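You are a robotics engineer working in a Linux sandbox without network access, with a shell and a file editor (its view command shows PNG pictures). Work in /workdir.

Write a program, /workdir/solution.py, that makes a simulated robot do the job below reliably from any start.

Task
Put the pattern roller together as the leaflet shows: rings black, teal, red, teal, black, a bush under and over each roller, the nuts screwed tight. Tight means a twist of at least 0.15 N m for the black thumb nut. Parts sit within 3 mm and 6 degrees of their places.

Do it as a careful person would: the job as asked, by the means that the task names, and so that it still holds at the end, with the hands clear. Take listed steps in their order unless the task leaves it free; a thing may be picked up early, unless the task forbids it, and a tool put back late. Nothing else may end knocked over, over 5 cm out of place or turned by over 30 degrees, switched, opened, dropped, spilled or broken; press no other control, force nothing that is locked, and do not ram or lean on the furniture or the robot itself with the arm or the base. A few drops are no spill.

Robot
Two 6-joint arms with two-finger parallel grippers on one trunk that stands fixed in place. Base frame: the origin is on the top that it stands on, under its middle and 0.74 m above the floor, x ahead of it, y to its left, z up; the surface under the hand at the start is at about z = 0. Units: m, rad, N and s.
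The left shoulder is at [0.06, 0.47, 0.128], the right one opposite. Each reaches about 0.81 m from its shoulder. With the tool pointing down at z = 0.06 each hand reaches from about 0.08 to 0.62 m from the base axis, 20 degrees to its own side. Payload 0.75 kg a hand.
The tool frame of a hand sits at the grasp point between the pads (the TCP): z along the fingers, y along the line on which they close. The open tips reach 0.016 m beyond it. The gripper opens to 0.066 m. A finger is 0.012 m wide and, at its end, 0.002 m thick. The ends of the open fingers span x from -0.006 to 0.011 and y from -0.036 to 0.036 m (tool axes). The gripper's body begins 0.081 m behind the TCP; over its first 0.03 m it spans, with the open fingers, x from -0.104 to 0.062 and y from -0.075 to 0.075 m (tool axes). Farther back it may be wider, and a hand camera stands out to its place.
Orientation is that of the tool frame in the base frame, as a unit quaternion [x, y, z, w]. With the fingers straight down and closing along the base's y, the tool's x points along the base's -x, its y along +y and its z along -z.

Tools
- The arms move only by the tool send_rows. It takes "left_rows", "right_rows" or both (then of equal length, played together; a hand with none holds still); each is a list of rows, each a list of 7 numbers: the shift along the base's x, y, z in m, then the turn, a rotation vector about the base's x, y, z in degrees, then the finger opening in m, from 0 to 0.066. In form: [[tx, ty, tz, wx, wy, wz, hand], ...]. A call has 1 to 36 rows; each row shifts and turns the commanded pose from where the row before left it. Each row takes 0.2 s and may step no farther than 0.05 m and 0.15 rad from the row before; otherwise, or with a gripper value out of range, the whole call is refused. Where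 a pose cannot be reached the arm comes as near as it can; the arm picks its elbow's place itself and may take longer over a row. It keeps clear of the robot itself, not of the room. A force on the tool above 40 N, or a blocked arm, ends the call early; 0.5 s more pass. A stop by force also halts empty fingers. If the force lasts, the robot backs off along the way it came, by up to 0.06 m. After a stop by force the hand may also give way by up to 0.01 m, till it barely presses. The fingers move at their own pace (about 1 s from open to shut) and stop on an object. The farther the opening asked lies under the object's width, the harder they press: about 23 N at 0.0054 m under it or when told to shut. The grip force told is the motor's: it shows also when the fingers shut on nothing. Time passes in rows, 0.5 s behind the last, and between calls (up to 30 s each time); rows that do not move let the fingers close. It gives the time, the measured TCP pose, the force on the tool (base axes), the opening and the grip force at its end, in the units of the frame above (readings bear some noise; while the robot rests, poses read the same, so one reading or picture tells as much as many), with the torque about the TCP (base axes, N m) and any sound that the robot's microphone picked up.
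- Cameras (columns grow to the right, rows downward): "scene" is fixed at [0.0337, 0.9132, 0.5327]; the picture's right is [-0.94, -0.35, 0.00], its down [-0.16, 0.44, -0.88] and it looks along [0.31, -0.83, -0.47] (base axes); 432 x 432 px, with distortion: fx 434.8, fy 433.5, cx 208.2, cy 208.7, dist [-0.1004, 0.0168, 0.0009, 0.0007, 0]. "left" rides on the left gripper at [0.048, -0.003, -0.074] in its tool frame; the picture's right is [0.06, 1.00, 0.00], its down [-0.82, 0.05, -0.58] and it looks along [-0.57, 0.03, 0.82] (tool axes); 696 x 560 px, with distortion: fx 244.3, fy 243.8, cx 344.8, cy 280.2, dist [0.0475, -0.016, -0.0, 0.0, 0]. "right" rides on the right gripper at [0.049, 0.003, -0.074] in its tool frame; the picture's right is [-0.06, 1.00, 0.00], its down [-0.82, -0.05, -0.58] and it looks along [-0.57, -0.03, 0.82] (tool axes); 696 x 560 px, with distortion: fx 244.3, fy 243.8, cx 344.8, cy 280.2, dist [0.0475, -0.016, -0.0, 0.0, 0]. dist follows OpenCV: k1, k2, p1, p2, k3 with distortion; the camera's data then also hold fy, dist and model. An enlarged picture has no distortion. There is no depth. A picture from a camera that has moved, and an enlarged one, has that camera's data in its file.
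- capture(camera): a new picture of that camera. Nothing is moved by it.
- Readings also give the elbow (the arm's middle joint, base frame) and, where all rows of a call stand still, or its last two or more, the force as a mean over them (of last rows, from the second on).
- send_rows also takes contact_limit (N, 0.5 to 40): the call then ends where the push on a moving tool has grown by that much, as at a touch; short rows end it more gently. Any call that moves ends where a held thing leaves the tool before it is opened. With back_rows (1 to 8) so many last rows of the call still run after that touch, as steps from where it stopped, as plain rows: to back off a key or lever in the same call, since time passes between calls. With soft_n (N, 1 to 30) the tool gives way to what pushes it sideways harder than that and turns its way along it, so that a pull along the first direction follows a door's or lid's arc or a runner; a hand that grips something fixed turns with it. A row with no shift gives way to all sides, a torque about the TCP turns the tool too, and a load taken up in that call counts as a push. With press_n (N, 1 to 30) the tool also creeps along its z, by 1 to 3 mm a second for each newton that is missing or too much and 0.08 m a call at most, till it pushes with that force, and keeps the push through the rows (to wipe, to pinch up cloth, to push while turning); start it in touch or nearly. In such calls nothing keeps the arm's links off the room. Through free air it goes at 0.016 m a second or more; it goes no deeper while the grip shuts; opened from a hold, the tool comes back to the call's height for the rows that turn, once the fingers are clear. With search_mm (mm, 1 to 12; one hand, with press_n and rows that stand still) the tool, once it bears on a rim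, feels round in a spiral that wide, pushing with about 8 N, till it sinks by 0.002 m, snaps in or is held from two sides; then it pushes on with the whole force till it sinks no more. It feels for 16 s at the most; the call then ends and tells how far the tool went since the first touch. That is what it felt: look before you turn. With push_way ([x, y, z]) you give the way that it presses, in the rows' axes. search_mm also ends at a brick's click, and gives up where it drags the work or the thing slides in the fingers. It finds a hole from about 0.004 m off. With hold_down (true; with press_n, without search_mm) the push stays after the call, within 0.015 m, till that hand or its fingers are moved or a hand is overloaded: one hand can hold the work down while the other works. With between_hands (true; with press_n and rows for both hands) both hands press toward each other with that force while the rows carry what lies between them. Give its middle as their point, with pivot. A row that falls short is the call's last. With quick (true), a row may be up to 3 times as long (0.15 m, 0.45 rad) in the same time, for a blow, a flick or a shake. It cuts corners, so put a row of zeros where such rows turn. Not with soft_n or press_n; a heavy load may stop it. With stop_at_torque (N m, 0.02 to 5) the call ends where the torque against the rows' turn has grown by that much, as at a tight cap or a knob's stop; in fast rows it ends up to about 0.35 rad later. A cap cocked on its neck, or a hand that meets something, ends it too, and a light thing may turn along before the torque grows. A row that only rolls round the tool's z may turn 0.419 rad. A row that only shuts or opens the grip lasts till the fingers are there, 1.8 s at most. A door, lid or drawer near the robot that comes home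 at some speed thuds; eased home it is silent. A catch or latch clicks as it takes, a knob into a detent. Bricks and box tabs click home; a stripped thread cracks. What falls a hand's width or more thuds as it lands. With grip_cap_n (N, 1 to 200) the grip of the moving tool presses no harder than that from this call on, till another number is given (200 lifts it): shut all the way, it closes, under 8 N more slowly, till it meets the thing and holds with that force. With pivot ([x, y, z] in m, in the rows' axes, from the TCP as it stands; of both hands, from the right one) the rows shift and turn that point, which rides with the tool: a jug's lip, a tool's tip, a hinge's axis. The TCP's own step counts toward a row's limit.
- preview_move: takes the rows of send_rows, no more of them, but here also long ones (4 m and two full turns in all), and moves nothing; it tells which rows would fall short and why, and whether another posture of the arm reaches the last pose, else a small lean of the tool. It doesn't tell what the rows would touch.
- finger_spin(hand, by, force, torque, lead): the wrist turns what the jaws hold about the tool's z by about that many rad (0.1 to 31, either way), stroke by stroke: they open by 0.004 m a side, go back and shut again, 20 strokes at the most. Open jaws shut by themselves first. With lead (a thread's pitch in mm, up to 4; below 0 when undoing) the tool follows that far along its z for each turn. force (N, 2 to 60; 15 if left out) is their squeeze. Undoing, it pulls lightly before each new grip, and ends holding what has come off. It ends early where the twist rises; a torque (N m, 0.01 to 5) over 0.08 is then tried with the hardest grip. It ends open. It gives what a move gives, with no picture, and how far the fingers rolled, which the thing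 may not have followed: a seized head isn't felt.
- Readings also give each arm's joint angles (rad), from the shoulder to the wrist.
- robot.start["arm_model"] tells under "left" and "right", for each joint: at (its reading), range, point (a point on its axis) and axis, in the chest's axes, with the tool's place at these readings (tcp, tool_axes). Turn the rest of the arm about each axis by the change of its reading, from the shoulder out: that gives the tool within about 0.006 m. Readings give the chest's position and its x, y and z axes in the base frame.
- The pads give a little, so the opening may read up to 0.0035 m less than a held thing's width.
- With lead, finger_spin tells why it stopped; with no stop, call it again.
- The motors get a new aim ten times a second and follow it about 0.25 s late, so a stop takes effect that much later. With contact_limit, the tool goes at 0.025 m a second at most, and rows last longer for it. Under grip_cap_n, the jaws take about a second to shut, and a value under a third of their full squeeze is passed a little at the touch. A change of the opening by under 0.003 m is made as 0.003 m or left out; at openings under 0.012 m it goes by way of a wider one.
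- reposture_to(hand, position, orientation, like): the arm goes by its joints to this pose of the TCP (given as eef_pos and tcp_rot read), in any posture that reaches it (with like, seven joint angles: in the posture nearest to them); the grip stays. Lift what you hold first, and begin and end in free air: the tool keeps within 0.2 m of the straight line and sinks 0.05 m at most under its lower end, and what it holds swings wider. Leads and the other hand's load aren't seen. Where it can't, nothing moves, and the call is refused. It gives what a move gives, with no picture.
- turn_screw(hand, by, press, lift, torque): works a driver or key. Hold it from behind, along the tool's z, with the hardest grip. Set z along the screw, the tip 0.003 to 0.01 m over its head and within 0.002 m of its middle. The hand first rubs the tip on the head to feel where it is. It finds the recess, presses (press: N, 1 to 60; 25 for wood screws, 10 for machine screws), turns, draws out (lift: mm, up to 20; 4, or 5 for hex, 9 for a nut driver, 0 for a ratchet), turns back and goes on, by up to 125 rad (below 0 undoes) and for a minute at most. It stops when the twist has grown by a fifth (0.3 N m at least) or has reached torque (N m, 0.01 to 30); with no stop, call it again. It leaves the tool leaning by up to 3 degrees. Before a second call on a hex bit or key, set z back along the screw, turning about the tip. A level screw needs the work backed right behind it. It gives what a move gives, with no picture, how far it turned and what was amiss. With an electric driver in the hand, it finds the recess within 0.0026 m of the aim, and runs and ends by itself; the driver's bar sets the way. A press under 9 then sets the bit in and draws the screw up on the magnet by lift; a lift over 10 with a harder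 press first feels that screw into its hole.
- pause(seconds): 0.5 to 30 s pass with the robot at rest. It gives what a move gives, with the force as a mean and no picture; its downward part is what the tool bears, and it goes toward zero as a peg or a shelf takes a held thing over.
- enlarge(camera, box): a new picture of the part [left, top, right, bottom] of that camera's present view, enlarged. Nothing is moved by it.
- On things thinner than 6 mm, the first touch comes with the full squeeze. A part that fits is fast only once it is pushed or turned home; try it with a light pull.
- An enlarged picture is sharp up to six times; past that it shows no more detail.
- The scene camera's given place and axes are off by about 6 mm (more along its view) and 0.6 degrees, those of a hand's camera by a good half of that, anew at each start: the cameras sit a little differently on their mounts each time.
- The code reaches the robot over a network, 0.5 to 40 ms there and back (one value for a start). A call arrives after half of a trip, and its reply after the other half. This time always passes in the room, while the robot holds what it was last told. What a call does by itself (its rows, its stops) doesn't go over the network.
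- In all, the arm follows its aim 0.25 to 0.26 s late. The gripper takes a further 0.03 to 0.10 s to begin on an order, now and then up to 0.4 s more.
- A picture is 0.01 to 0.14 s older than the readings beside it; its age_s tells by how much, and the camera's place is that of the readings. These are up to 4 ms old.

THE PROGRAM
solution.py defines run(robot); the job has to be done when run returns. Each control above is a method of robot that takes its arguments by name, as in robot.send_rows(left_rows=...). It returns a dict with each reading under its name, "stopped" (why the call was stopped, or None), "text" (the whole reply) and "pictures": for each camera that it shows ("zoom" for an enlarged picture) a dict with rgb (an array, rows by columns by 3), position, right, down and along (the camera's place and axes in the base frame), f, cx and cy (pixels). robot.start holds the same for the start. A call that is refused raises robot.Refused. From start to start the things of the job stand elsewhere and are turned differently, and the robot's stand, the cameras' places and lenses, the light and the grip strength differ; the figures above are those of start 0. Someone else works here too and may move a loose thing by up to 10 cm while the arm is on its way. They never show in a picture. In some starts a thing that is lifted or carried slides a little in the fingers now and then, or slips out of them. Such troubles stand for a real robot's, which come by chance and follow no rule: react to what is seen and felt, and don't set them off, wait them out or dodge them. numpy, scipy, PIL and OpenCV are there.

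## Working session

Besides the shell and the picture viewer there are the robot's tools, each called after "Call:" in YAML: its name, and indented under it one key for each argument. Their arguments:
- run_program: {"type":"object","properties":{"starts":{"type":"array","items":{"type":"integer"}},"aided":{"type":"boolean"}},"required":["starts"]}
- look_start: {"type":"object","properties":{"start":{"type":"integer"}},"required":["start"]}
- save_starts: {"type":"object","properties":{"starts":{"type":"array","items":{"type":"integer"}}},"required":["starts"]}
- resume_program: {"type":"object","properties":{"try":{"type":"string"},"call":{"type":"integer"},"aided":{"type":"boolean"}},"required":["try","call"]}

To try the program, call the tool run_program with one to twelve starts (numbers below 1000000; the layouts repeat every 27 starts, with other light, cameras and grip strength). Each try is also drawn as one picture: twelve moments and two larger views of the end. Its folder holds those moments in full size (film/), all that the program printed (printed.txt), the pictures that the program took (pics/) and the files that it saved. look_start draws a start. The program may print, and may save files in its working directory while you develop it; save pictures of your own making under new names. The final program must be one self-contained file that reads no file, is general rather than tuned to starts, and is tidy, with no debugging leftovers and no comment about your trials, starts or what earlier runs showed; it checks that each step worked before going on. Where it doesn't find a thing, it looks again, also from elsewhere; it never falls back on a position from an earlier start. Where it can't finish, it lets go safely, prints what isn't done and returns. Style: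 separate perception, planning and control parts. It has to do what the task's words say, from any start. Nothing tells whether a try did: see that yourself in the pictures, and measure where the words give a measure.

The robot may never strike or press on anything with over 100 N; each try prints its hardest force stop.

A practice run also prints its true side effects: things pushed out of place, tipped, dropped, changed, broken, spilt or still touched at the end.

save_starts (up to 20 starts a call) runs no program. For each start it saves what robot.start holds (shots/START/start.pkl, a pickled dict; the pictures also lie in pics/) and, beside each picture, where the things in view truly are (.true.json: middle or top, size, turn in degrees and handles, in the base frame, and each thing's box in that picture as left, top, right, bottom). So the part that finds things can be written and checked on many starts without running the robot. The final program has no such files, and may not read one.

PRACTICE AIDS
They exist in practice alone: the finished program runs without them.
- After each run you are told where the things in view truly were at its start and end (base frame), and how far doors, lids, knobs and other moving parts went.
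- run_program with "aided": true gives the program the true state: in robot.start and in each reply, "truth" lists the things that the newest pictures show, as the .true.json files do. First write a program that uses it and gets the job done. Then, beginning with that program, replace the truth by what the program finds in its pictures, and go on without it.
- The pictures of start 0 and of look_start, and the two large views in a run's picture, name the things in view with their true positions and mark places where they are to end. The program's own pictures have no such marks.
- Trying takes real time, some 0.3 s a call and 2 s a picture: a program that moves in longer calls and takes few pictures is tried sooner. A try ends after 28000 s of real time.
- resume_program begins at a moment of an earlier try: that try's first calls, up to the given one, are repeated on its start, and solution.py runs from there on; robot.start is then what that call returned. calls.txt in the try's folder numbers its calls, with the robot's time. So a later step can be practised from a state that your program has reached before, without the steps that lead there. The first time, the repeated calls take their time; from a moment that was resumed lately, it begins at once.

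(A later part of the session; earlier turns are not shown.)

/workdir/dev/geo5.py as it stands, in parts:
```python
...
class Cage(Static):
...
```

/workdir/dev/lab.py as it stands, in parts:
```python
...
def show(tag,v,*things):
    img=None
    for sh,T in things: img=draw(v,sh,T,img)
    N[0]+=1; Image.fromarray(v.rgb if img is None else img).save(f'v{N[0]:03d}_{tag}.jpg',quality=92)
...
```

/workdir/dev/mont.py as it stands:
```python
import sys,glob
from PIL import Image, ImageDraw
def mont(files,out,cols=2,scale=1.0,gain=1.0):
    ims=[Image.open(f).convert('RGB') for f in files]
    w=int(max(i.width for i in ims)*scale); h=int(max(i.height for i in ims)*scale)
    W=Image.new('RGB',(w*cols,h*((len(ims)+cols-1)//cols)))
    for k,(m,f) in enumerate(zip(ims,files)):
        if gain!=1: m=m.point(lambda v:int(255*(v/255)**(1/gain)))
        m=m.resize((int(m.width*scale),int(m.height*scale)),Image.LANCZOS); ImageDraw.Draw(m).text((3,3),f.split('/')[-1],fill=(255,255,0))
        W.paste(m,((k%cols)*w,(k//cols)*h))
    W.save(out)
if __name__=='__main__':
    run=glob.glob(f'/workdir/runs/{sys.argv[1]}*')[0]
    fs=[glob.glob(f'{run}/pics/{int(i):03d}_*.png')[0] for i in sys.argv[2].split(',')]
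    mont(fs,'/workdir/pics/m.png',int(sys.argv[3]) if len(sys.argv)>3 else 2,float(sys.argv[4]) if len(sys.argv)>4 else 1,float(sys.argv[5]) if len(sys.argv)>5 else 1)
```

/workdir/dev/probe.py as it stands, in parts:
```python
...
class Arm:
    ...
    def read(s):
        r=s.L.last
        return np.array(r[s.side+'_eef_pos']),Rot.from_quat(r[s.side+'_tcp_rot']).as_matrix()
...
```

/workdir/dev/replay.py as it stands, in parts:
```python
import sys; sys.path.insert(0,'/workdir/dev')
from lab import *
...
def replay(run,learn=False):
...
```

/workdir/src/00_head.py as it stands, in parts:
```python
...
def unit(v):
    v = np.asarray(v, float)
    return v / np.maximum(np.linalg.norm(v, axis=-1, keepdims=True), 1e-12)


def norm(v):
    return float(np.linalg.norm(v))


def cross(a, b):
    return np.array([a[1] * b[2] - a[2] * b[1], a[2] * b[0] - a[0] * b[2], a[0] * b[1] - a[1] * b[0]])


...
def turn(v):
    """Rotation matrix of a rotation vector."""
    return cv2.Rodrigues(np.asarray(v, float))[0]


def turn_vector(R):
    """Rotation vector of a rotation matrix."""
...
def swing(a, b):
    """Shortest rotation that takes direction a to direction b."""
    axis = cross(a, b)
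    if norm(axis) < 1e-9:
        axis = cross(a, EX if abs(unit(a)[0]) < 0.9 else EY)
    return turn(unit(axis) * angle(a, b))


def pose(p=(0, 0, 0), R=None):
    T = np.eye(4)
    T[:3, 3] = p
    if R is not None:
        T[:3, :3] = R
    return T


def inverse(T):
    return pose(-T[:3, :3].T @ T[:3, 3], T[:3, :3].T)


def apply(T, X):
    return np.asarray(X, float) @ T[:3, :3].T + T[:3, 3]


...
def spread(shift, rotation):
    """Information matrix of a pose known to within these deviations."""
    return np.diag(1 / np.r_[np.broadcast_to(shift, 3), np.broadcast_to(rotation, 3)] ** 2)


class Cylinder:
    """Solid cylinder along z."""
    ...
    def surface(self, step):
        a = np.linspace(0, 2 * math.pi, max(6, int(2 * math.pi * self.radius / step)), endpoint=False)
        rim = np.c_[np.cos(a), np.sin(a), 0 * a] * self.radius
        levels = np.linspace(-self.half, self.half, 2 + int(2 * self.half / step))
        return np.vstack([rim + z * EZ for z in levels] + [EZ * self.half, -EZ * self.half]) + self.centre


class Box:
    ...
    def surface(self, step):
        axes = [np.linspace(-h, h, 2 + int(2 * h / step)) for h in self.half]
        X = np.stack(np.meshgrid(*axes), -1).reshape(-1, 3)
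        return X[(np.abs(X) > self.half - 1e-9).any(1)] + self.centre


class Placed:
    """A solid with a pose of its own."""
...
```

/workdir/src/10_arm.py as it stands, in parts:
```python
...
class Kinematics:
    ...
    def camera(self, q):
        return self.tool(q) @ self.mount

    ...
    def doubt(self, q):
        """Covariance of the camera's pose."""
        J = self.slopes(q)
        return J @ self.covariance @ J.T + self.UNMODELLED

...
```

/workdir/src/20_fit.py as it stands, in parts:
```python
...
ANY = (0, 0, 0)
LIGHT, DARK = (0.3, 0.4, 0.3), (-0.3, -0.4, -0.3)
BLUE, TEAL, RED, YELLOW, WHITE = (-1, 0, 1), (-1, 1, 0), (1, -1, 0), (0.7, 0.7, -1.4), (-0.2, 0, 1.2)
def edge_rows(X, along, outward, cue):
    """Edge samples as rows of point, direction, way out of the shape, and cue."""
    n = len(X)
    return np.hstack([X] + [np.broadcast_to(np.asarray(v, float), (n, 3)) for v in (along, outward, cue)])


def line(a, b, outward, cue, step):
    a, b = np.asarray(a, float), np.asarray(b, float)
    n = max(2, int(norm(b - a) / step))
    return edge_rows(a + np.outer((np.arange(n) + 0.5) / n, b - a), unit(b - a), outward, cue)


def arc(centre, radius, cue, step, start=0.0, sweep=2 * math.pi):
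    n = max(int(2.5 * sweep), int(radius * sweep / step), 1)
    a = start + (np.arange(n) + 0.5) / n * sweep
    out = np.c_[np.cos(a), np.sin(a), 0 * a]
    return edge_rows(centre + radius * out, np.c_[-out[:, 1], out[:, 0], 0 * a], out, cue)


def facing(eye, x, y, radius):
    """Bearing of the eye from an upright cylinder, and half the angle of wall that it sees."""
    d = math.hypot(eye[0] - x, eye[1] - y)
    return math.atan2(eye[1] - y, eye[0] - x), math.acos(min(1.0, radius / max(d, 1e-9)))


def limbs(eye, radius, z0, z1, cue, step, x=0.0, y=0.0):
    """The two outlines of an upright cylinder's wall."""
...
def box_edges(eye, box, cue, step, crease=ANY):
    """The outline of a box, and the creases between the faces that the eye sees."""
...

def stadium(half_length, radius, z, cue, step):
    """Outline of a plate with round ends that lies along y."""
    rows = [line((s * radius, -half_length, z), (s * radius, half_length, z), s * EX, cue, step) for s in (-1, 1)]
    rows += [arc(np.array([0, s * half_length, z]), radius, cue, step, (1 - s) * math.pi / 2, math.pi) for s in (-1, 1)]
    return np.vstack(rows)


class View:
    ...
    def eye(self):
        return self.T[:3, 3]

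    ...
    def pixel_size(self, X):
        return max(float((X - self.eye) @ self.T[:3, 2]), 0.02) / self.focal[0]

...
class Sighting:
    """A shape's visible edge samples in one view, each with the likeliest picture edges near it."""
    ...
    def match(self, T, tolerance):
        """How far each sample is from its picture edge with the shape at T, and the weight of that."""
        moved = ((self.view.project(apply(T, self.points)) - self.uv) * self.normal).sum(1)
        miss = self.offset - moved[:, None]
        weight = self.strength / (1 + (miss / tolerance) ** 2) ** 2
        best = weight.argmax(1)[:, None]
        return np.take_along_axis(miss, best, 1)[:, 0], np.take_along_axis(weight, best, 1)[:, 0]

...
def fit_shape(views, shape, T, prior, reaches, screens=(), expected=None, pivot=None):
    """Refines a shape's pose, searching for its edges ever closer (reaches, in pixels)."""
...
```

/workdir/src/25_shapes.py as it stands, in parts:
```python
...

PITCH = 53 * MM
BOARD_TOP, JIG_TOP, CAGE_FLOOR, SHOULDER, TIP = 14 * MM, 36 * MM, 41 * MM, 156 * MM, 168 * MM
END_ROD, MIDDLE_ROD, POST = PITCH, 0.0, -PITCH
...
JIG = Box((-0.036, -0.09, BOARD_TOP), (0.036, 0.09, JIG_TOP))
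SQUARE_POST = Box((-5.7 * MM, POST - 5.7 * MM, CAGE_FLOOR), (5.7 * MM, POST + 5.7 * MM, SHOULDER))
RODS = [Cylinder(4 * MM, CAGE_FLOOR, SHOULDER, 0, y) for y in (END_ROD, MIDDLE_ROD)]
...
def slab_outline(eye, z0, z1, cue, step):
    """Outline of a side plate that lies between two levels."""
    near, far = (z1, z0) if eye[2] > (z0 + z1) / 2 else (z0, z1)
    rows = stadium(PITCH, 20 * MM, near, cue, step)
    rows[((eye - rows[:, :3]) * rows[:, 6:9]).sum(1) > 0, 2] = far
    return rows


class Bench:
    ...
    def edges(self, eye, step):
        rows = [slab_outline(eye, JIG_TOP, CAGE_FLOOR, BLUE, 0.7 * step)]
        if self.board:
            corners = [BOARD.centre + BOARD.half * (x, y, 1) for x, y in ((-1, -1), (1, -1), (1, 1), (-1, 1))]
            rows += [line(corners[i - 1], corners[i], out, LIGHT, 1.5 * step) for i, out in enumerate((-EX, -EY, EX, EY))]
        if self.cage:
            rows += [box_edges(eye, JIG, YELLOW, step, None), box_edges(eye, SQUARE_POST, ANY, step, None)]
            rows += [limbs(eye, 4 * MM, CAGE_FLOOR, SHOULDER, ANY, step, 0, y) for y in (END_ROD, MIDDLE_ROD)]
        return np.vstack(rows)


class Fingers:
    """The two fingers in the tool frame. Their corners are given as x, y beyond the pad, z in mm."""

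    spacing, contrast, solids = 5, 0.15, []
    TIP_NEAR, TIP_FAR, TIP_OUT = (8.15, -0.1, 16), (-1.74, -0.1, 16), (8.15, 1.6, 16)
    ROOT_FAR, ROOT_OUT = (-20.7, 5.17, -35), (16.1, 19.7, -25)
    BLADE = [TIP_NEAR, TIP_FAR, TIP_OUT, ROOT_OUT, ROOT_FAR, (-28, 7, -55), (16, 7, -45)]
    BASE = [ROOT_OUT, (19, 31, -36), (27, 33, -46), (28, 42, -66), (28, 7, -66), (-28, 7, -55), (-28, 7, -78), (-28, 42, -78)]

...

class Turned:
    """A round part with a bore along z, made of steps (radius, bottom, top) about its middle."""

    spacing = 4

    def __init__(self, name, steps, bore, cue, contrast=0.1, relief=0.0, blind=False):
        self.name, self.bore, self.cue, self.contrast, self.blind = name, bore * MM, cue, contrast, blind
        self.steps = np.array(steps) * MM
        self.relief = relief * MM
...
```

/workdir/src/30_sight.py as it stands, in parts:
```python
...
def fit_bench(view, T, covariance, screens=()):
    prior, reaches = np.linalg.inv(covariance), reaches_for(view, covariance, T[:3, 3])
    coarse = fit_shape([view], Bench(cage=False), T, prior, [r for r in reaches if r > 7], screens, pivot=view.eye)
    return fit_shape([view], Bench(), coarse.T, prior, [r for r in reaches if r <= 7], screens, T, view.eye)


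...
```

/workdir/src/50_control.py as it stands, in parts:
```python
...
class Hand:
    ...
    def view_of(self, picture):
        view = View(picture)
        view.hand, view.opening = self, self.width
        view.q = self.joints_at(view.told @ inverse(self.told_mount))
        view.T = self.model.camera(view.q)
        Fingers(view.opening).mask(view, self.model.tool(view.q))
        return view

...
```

View /workdir/pics/m.png

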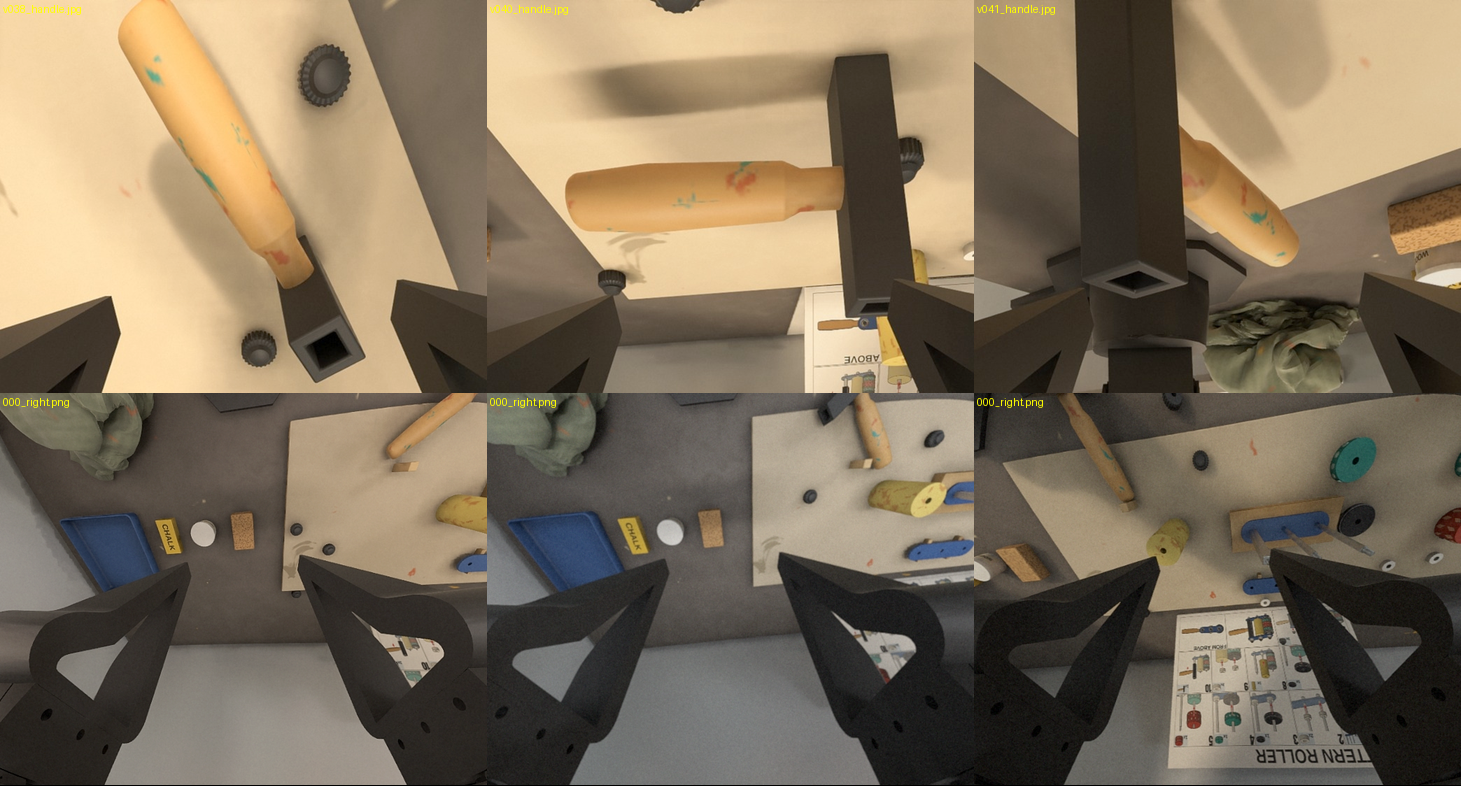

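```bash
cd /workdir && python3 - <<'E'
s=open('src/20_fit.py').read()
s=s.replace('''def stadium(''','''def revolved(profile, count=36):
    """Points on the circles (radius, z) of a body of revolution."""
    a = np.linspace(0, 2 * math.pi, count, endpoint=False)
    return np.vstack([np.c_[radius * np.cos(a), radius * np.sin(a), z + 0 * a] for radius, z in profile])


def silhouette(eye, points, cue, step):
    """The outline of the convex hull of points."""
    seen = (points - eye) @ swing(EZ, points.mean(0) - eye)
    flat = seen[:, :2] / np.maximum(seen[:, 2:], 1e-3) * seen[:, 2].mean()
    order = cv2.convexHull(np.float32(flat / MM), returnPoints=False)[:, 0]
    order = np.r_[order, order[0]]
    length = np.r_[0, np.cumsum(np.linalg.norm(np.diff(flat[order], axis=0), axis=1))]
    at = np.linspace(0, length[-1], max(16, int(length[-1] / step)), endpoint=False)
    X = np.stack([np.interp(at, length, column) for column in points[order].T], 1)
    along = unit(np.roll(X, -1, 0) - np.roll(X, 1, 0))
    outward = unit(np.cross(along, X - eye))
    return edge_rows(X, along, outward * np.sign(((X - X.mean(0)) * outward).sum(1, keepdims=True)), cue)


def square(half, z, cue, step):
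    corners = [(half * x, half * y, z) for x, y in ((-1, -1), (1, -1), (1, 1), (-1, 1))]
    return np.vstack([line(corners[i - 1], corners[i], out, cue, step) for i, out in enumerate((-EX, -EY, EX, EY))])


def stadium(''')
open('src/20_fit.py','w').write(s)
s=open('src/25_shapes.py').read()
s=s.replace('PITCH = 53 * MM','PITCH = 53.25 * MM').replace('Box((-5.7 * MM, POST - 5.7 * MM, CAGE_FLOOR), (5.7 * MM, POST + 5.7 * MM, SHOULDER))','Box((-5.65 * MM, POST - 5.65 * MM, CAGE_FLOOR), (5.65 * MM, POST + 5.65 * MM, SHOULDER))')
s=s.replace('stadium(PITCH, 20 * MM,','stadium(PITCH, 19.8 * MM,').replace('slab_outline(eye, JIG_TOP, CAGE_FLOOR, BLUE','slab_outline(eye, JIG_TOP + 1 * MM, CAGE_FLOOR, BLUE')
s=s.replace('''class Fingers:''','''class Cage:
    """The cage seen from near by, with its studs."""

    spacing, contrast = 7, 0.1
    solids = [SQUARE_POST, *RODS, *[Cylinder(2.8 * MM, SHOULDER, TIP - 1 * MM, 0, y) for y in (END_ROD, MIDDLE_ROD, POST)]]

    def edges(self, eye, step):
        rows = [slab_outline(eye, JIG_TOP + 1 * MM, CAGE_FLOOR, BLUE, 1.5 * step), box_edges(eye, SQUARE_POST, ANY, 2 * step, None)]
        rows += [limbs(eye, 4 * MM, CAGE_FLOOR, SHOULDER - 1 * MM, ANY, 2 * step, 0, y) for y in (END_ROD, MIDDLE_ROD)]
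        for y in (END_ROD, MIDDLE_ROD, POST):
            bearing, half = facing(eye, 0, y, 3 * MM)
            rows += [limbs(eye, 2.9 * MM, SHOULDER + 1 * MM, TIP - 1 * MM, ANY, step / 2, 0, y),
                     arc(np.array([0, y, TIP]), 2 * MM, ANY, step / 2),
                     arc(np.array([0, y, TIP - 1 * MM]), 2.9 * MM, ANY, step / 2, bearing + half, 2 * math.pi - 2 * half)]
        return np.vstack(rows)


class Fingers:''')
s=s[:s.index('class Turned:')]+'''class Round:
    """A cylindrical part with a bore along z. Like every part, it has its origin in the middle of the bore."""

    spacing, contrast, bore, reversible = 4, 0.1, 4.5 * MM, True

    def __init__(self, name, radius, height, cue, relief=0.0):
        self.name, self.cue = name, cue
        self.radius, self.height, self.relief = radius * MM, height * MM, relief * MM
        self.width = 2 * (self.radius + self.relief)
        self.solids = [Cylinder(self.radius, -self.height / 2, self.height / 2)]
        self.hull = [Cylinder(self.width / 2, -self.height / 2, self.height / 2)]
        self.corners = revolved([(self.width / 2, -self.height / 2), (self.width / 2, self.height / 2)])

    def edges(self, eye, step):
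        bearing, half = facing(eye, 0, 0, self.radius)
        rows = [] if self.relief else [limbs(eye, self.radius, -self.height / 2, self.height / 2, self.cue, step)]
        for way in (-1, 1):
            face = way * self.height / 2 * EZ
            if eye[2] * way > self.height / 2:
                rows += [arc(face, self.radius, self.cue, step, bearing + half, 2 * math.pi - 2 * half),
                         arc(face, self.radius, ANY, step, bearing - half, 2 * half), arc(face, self.bore, ANY, step / 2)]
            elif half > 0.05:
                rows.append(arc(face, self.radius, self.cue, step * (3 if self.relief else 1), bearing - half, 2 * half))
                rows[-1][:, 8] = way
        return np.vstack(rows or [np.zeros((0, 12))])


class Nut:
    """A knurled base with a blind bore, under a dome."""

    name, cue, spacing, contrast, reversible = "thumb nut", DARK, 4, 0.1, False
    height, width, bore = 20 * MM, 24.4 * MM, 3.25 * MM
    corners = revolved(np.array([(12.1, -10), (12.1, 0), (8.5, 4.5), (7.3, 7), (4.5, 9.2), (1, 10)]) * MM)
    solids, hull = [], [Cylinder(12.2 * MM, -10 * MM, 1 * MM), Cylinder(8.5 * MM, 1 * MM, 10 * MM)]

    def edges(self, eye, step):
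        rows = [silhouette(eye, self.corners, DARK, step)]
        if eye[2] < -self.height:
            rows.append(arc(-self.height / 2 * EZ, self.bore, ANY, step / 2))
        return np.vstack(rows)


class Handle:
    """A square sleeve with a wooden grip along -y."""

    name, cue, spacing, contrast, reversible = "handle", DARK, 5, 0.1, True
    height, width, bore = 115 * MM, 24 * MM, 6.85 * MM
    SLEEVE = Box(np.array([-11.65, -11.65, -57.2]) * MM, np.array([11.65, 11.65, 57.2]) * MM)
    ALONG_GRIP = pose(R=turn(EX * math.pi / 2))
    GRIP = apply(ALONG_GRIP, revolved(np.array([(9, 30), (12.3, 38), (13.2, 60), (14.1, 85), (13.6, 110), (12.1, 130), (9, 134)]) * MM))
    solids = [SLEEVE, Placed(Cylinder(12 * MM, 38 * MM, 130 * MM), ALONG_GRIP), Placed(Cylinder(8.8 * MM, 0, 38 * MM), ALONG_GRIP)]
    hull = [SLEEVE, Placed(Cylinder(14 * MM, 34 * MM, 134 * MM), ALONG_GRIP), solids[2]]
    corners = np.vstack([SLEEVE.surface(1), GRIP])

    def edges(self, eye, step):
        rows = [box_edges(eye, self.SLEEVE, DARK, step, None), silhouette(eye, self.GRIP, YELLOW, step)]
        rows[1] = rows[1][rows[1][:, 1] < -33 * MM]
        if abs(eye[2]) > self.height / 2:
            rows.append(square(self.bore, math.copysign(self.SLEEVE.half[2], eye[2]), DARK, step))
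        return np.vstack(rows)


class SidePlate:
    """A flat bar along y, with a hole for each stud."""

    name, cue, spacing, contrast, reversible = "side plate", BLUE, 5, 0.1, True
    height, width, bore = 5 * MM, 39.6 * MM, 3.7 * MM
    solids = hull = [Box((-width / 2, -PITCH, -height / 2), (width / 2, PITCH, height / 2)),
                     Cylinder(width / 2, -height / 2, height / 2, 0, PITCH), Cylinder(width / 2, -height / 2, height / 2, 0, -PITCH)]
    corners = np.vstack([solid.surface(5 * MM) for solid in hull[1:]])

    def edges(self, eye, step):
        face = math.copysign(self.height / 2, eye[2])
        holes = [arc(np.array([0, y, face]), self.bore, ANY, step / 2) for y in (-PITCH, 0, PITCH)]
        return np.vstack([slab_outline(eye, -self.height / 2, self.height / 2, BLUE, step), *holes])


BUSH, FOAM = Round("white bush", 11, 9, WHITE), Round("foam roller", 24.4, 96, YELLOW)
BLACK_RING, TEAL_RING, RED_RING = (Round(f"{colour} ring", 26, height, cue, relief=1.3)
                                   for colour, height, cue in (("black", 13, DARK), ("teal", 17, TEAL), ("red", 36, RED)))
NUT, HANDLE, PLATE = Nut(), Handle(), SidePlate()
'''
open('src/25_shapes.py','w').write(s)
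E
cat > /tmp/t1.py <<'E'
import sys; sys.path.insert(0,'/workdir/dev')
from replay import *
V=list(replay('014_start2')); names=[os.path.basename(f)[5:-4] for f in sorted(glob.glob('/workdir/runs/014_start2/v*.jpg'))]
Z=[]; w=None
for v in V:
    if v.zoom:
        v.T=w.T; Z.append(v)
    else:
        f=fit_bench(v,pose(),2*v.hand.model.doubt(v.q)); d=gap(v.T,inverse(f.T)@v.T); v.T=inverse(f.T)@v.T; w=v
names=[n for n in names if n!='cal']; print(len(Z),len(names))
os.makedirs('/tmp/o',exist_ok=True); os.chdir('/tmp/o'); os.system('rm -f /tmp/o/*')
S={'cage':(Cage(),[0,0,0]),'tip':(Cage(),[0,0,0]),'black':(BLACK_RING,[.0495,.1365,.0205]),'red':(RED_RING,[.011,.298,.032]),'teal':(TEAL_RING,[-.103,.146,.0225]),'plate':(PLATE,[.125,0,.0285]),'foam':(FOAM,[.139,-.168,.062]),'handle':(HANDLE,[-.065,-.2565,.0715]),'sleeve':(HANDLE,[-.065,-.2565,.0715]),'nut':(NUT,[.122,-.436,.024])}
for v,n in zip(Z,names):
    sh,c=S[n]; t=time.time(); v.T=v.hand.model.camera(v.q)
    if n in('cage','tip'):
        f=fit_shape([v],sh,pose(),np.linalg.inv(2*v.hand.model.doubt(v.q)),[13,7,4,3],pivot=v.eye); e=apply(f.T,[0,PITCH,TIP])-[0,PITCH,TIP]
    else:
        f=fit_shape([v],sh,pose(c),spread(.005,.1),[24,13,7,4,3]); e=f.T[:3,3]-c
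    print(n,'%.2f %d'%(f.score,f.count),e*1e3,turn_vector(f.T[:3,:3])/DEG,'%.0f ms'%((time.time()-t)*1e3)); show(n,v,(sh,f.T))
from mont import mont
fs=sorted(glob.glob('/tmp/o/v*')); mont([fs[i] for i in (0,1,2,4,6,19,24,25,26,30,32,33)],'/workdir/pics/m.png',4,.6)
E
python3 /tmp/t1.py
```

```text
35 35
cage 0.71 211 [-0.2  0.7  0.2] [0.1 0.  0.1] 12 ms
cage 0.69 206 [ 0.5  0.6 -0. ] [0.1 0.1 0.1] 13 ms
cage 0.64 264 [0.3 0.1 0.8] [0.  0.  0.1] 14 ms
cage 0.60 306 [ 0.1  0.1 -0.8] [ 0. -0.  0.] 16 ms
tip 0.57 103 [0.9 0.2 0.3] [-0.1  0.  -0. ] 12 ms
tip 0.69 313 [ 0.7  0.1 -0.8] [ 0.2 -0.   0. ] 16 ms
tip 0.70 140 [-0.7 -0.5  1.2] [ 0.1 -0.   0. ] 13 ms
black 0.85 384 [ 0.6  1.5 -0.5] [-0.   0.4  0. ] 17 ms
black 0.82 428 [ 1.   0.8 -0.3] [-0.1  0.1 -0. ] 18 ms
black 0.80 426 [ 1.   1.4 -0.2] [-0.   0.1 -0. ] 17 ms
red 0.75 370 [ 0.3  0.8 -0.1] [-0.1  0.1 -0. ] 15 ms
red 0.87 383 [ 0.1  0.5 -0.4] [-0.1  0.1 -0. ] 17 ms
red 0.81 380 [-0.4  0.8 -0. ] [-0.  0. -0.] 15 ms
teal 0.82 412 [-0.   0.8 -0.4] [ 0.3 -0.1 -0. ] 17 ms
teal 0.86 425 [0.3 0.7 0.2] [-0.  -0.2 -0. ] 17 ms
teal 0.86 429 [ 0.4  0.3 -0.1] [-0.1  0.1 -0. ] 17 ms
plate 0.86 312 [ 0.4  0.7 -0.5] [0.1 0.5 0. ] 15 ms
plate 0.83 330 [ 0.4  0.  -0.6] [0.1 0.9 0. ] 15 ms
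plate 0.81 319 [ 0.5 -0.1 -0.4] [ 0.1 -0.3 -0.1] 16 ms
cage 0.71 216 [-0.6 -0.8  0. ] [-0.1 -0.1  0.1] 12 ms
cage 0.67 212 [ 0.1 -0.5  0.3] [0.1 0.1 0.2] 13 ms
foam 0.73 469 [ 0.3 -0.1  0.8] [ 0.2 -0.1 -0.1] 18 ms
foam 0.74 453 [ 0.1 -0.5  1.4] [ 0.2 -0.1 -0. ] 17 ms
foam 0.78 476 [-0.1 -0.4  1.1] [ 0.1 -0.1  0.1] 18 ms
handle 0.81 311 [-1.  -0.  -0.6] [ 1.3 -0.4  0.2] 17 ms
handle 0.79 288 [-0.   0.2 -0.4] [1.5 0.1 0.1] 16 ms
handle 0.80 399 [ 0.4 -0.7 -0.4] [ 1.5 -0.1  0. ] 20 ms
handle 0.83 325 [ 1.9  0.4 -0.8] [ 1.3  0.6 -0.3] 18 ms
handle 0.68 381 [-0.1 -1.   0.1] [ 1.5 -0.2  0.2] 18 ms
sleeve 0.66 503 [0.7 1.1 2.2] [ 1.4 -0.1 -0.1] 23 ms
sleeve 0.62 590 [-0.2 -0.2  0.5] [ 1.6 -0.   0.2] 25 ms
nut 0.48 211 [-1.   1.8  2.6] [-4.8 -2.5 -2.8] 12 ms
nut 0.33 205 [1.  0.5 1.9] [-3.8  4.4  0.1] 11 ms
nut 0.46 210 [-1.9 -1.   2.4] [ 2.2 -5.3  2.5] 11 ms
nut 0.36 214 [ 1.  -1.7  2.2] [ 3.9  3.6 -5.2] 12 ms
```

View /workdir/pics/m.png

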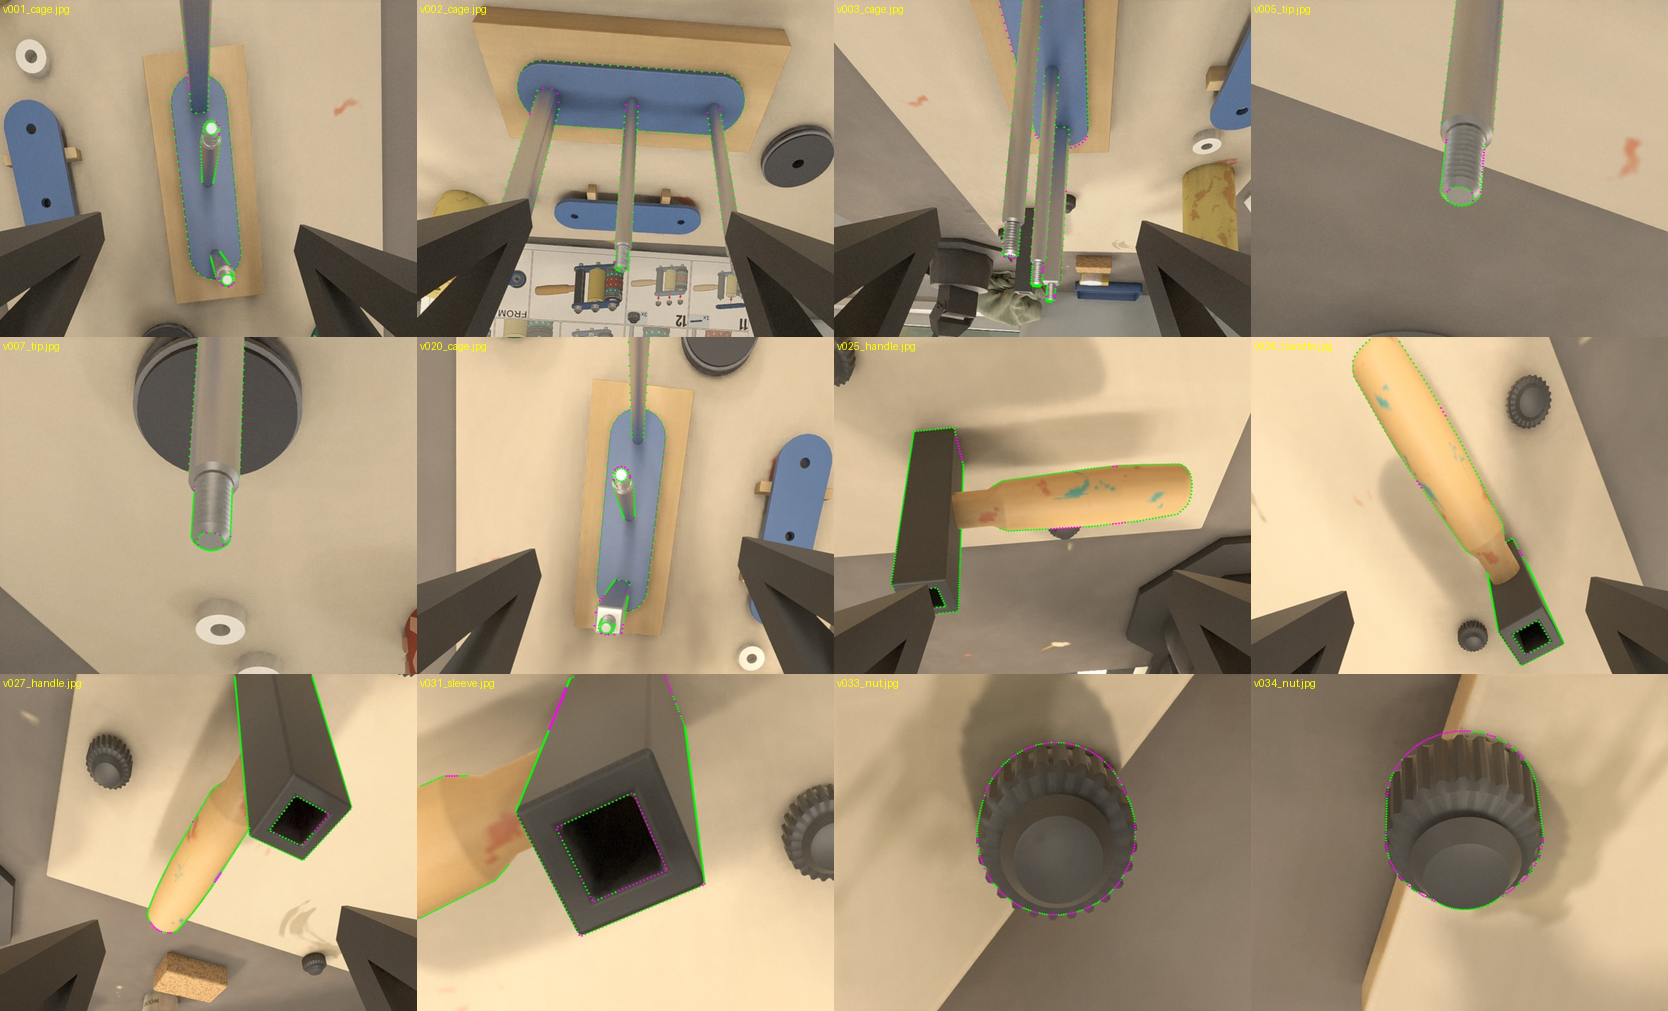

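```bash
cd /workdir && cat > /tmp/t2.py <<'E'
import sys; sys.path.insert(0,'/workdir/dev')
from replay import *
from scipy.optimize import minimize
V=list(replay('014_start2'))[-8:]; Z=[]
def shrink(v,k):
    p=dict(v.pic); p['rgb']=cv2.resize(v.rgb,None,fx=1/k,fy=1/k,interpolation=cv2.INTER_AREA)
    for a in('f','fy'):
        if a in p: p[a]/=k
    for a in('cx','cy'): p[a]=(p[a]+.5)/k-.5
    return v.hand.view_of(p)
for k in(2,4):
  Z=[shrink(v,k) for v in V if v.zoom]; print('px mm',[round(v.pixel_size(np.array([.122,-.436,.024]))*1e3,2) for v in Z])
  c=np.array([.122,-.436,.024])
  def cost(p,pr=False):
    Nut.corners=revolved(np.array([(p[0],-10),(p[1],-8),(p[1],p[2]),(p[3],p[4]),(p[5],7.5),(4.5,p[6]),(1,p[6]+.7)])*MM); t=0
    for v in Z:
        f=fit_shape([v],NUT,pose(c),spread((.003,.003,.0004),.01),[7,4,3]); s=Sighting(v,NUT,f.T,3,()); m,w=s.match(f.T,1.0); t+=w.mean()
        if pr:
            g=fit_shape([v],NUT,pose(c),spread(.005,.1),[7,4,3]); print('  %.2f'%f.score,(f.T[:3,3]-c)*1e3,'free %.2f'%g.score,(g.T[:3,3]-c)*1e3,turn_vector(g.T[:3,:3])/DEG)
    return -t
  x0=np.array([11.8,12.2,0,8.5,4.5,7,9.2]); r=minimize(cost,x0,method='Nelder-Mead',options=dict(maxfev=350,initial_simplex=np.vstack([x0,x0+.5*np.eye(7)]))); print(k,np.round(r.x,2).tolist(),r.fun); cost(r.x,1)
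E
python3 /tmp/t2.py
```

```text
px mm [np.float64(0.18), np.float64(0.18), np.float64(0.18), np.float64(0.18)]
2 [11.84, 12.33, 0.03, 8.65, 4.73, 6.66, 9.56] -1.1018544511057453
  0.66 [-1.7  0.3 -0. ] free 0.69 [-1.7  0.3  0. ] [-0.9  1.5 -2.4]
  0.11 [-0.7 -0.4 -0.1] free 0.15 [-2.2  1.5 -2.3] [-1.2  0.2 -0.7]
  0.07 [ 0.3 -0.6 -0. ] free 0.11 [-2.   1.7 -5.2] [-2.3  1.3  0.2]
  0.65 [-0.  -0.1  0.5] free 0.65 [ 0.2 -0.5  1. ] [0.5 0.2 0.3]
px mm [np.float64(0.37), np.float64(0.37), np.float64(0.37), np.float64(0.37)]
4 [11.75, 12.32, 0.23, 8.63, 4.57, 6.89, 9.26] -1.7791123893196108
  0.85 [-1.6  0.  -0. ] free 0.86 [-1.6  0.2 -0.2] [0.  1.9 0.3]
  0.16 [ 0.1 -0.5  0. ] free 0.21 [-2.   1.3 -2.5] [-0.2 -0.1  0.1]
  0.43 [-0.4 -3.7 -0.2] free 0.80 [-1.6 -1.  -4.8] [ 0.   2.1 -0.1]
  0.76 [-0.2  0.2  0. ] free 0.76 [-0.1  0.1  0.2] [-0.2 -0.5  0.6]
```

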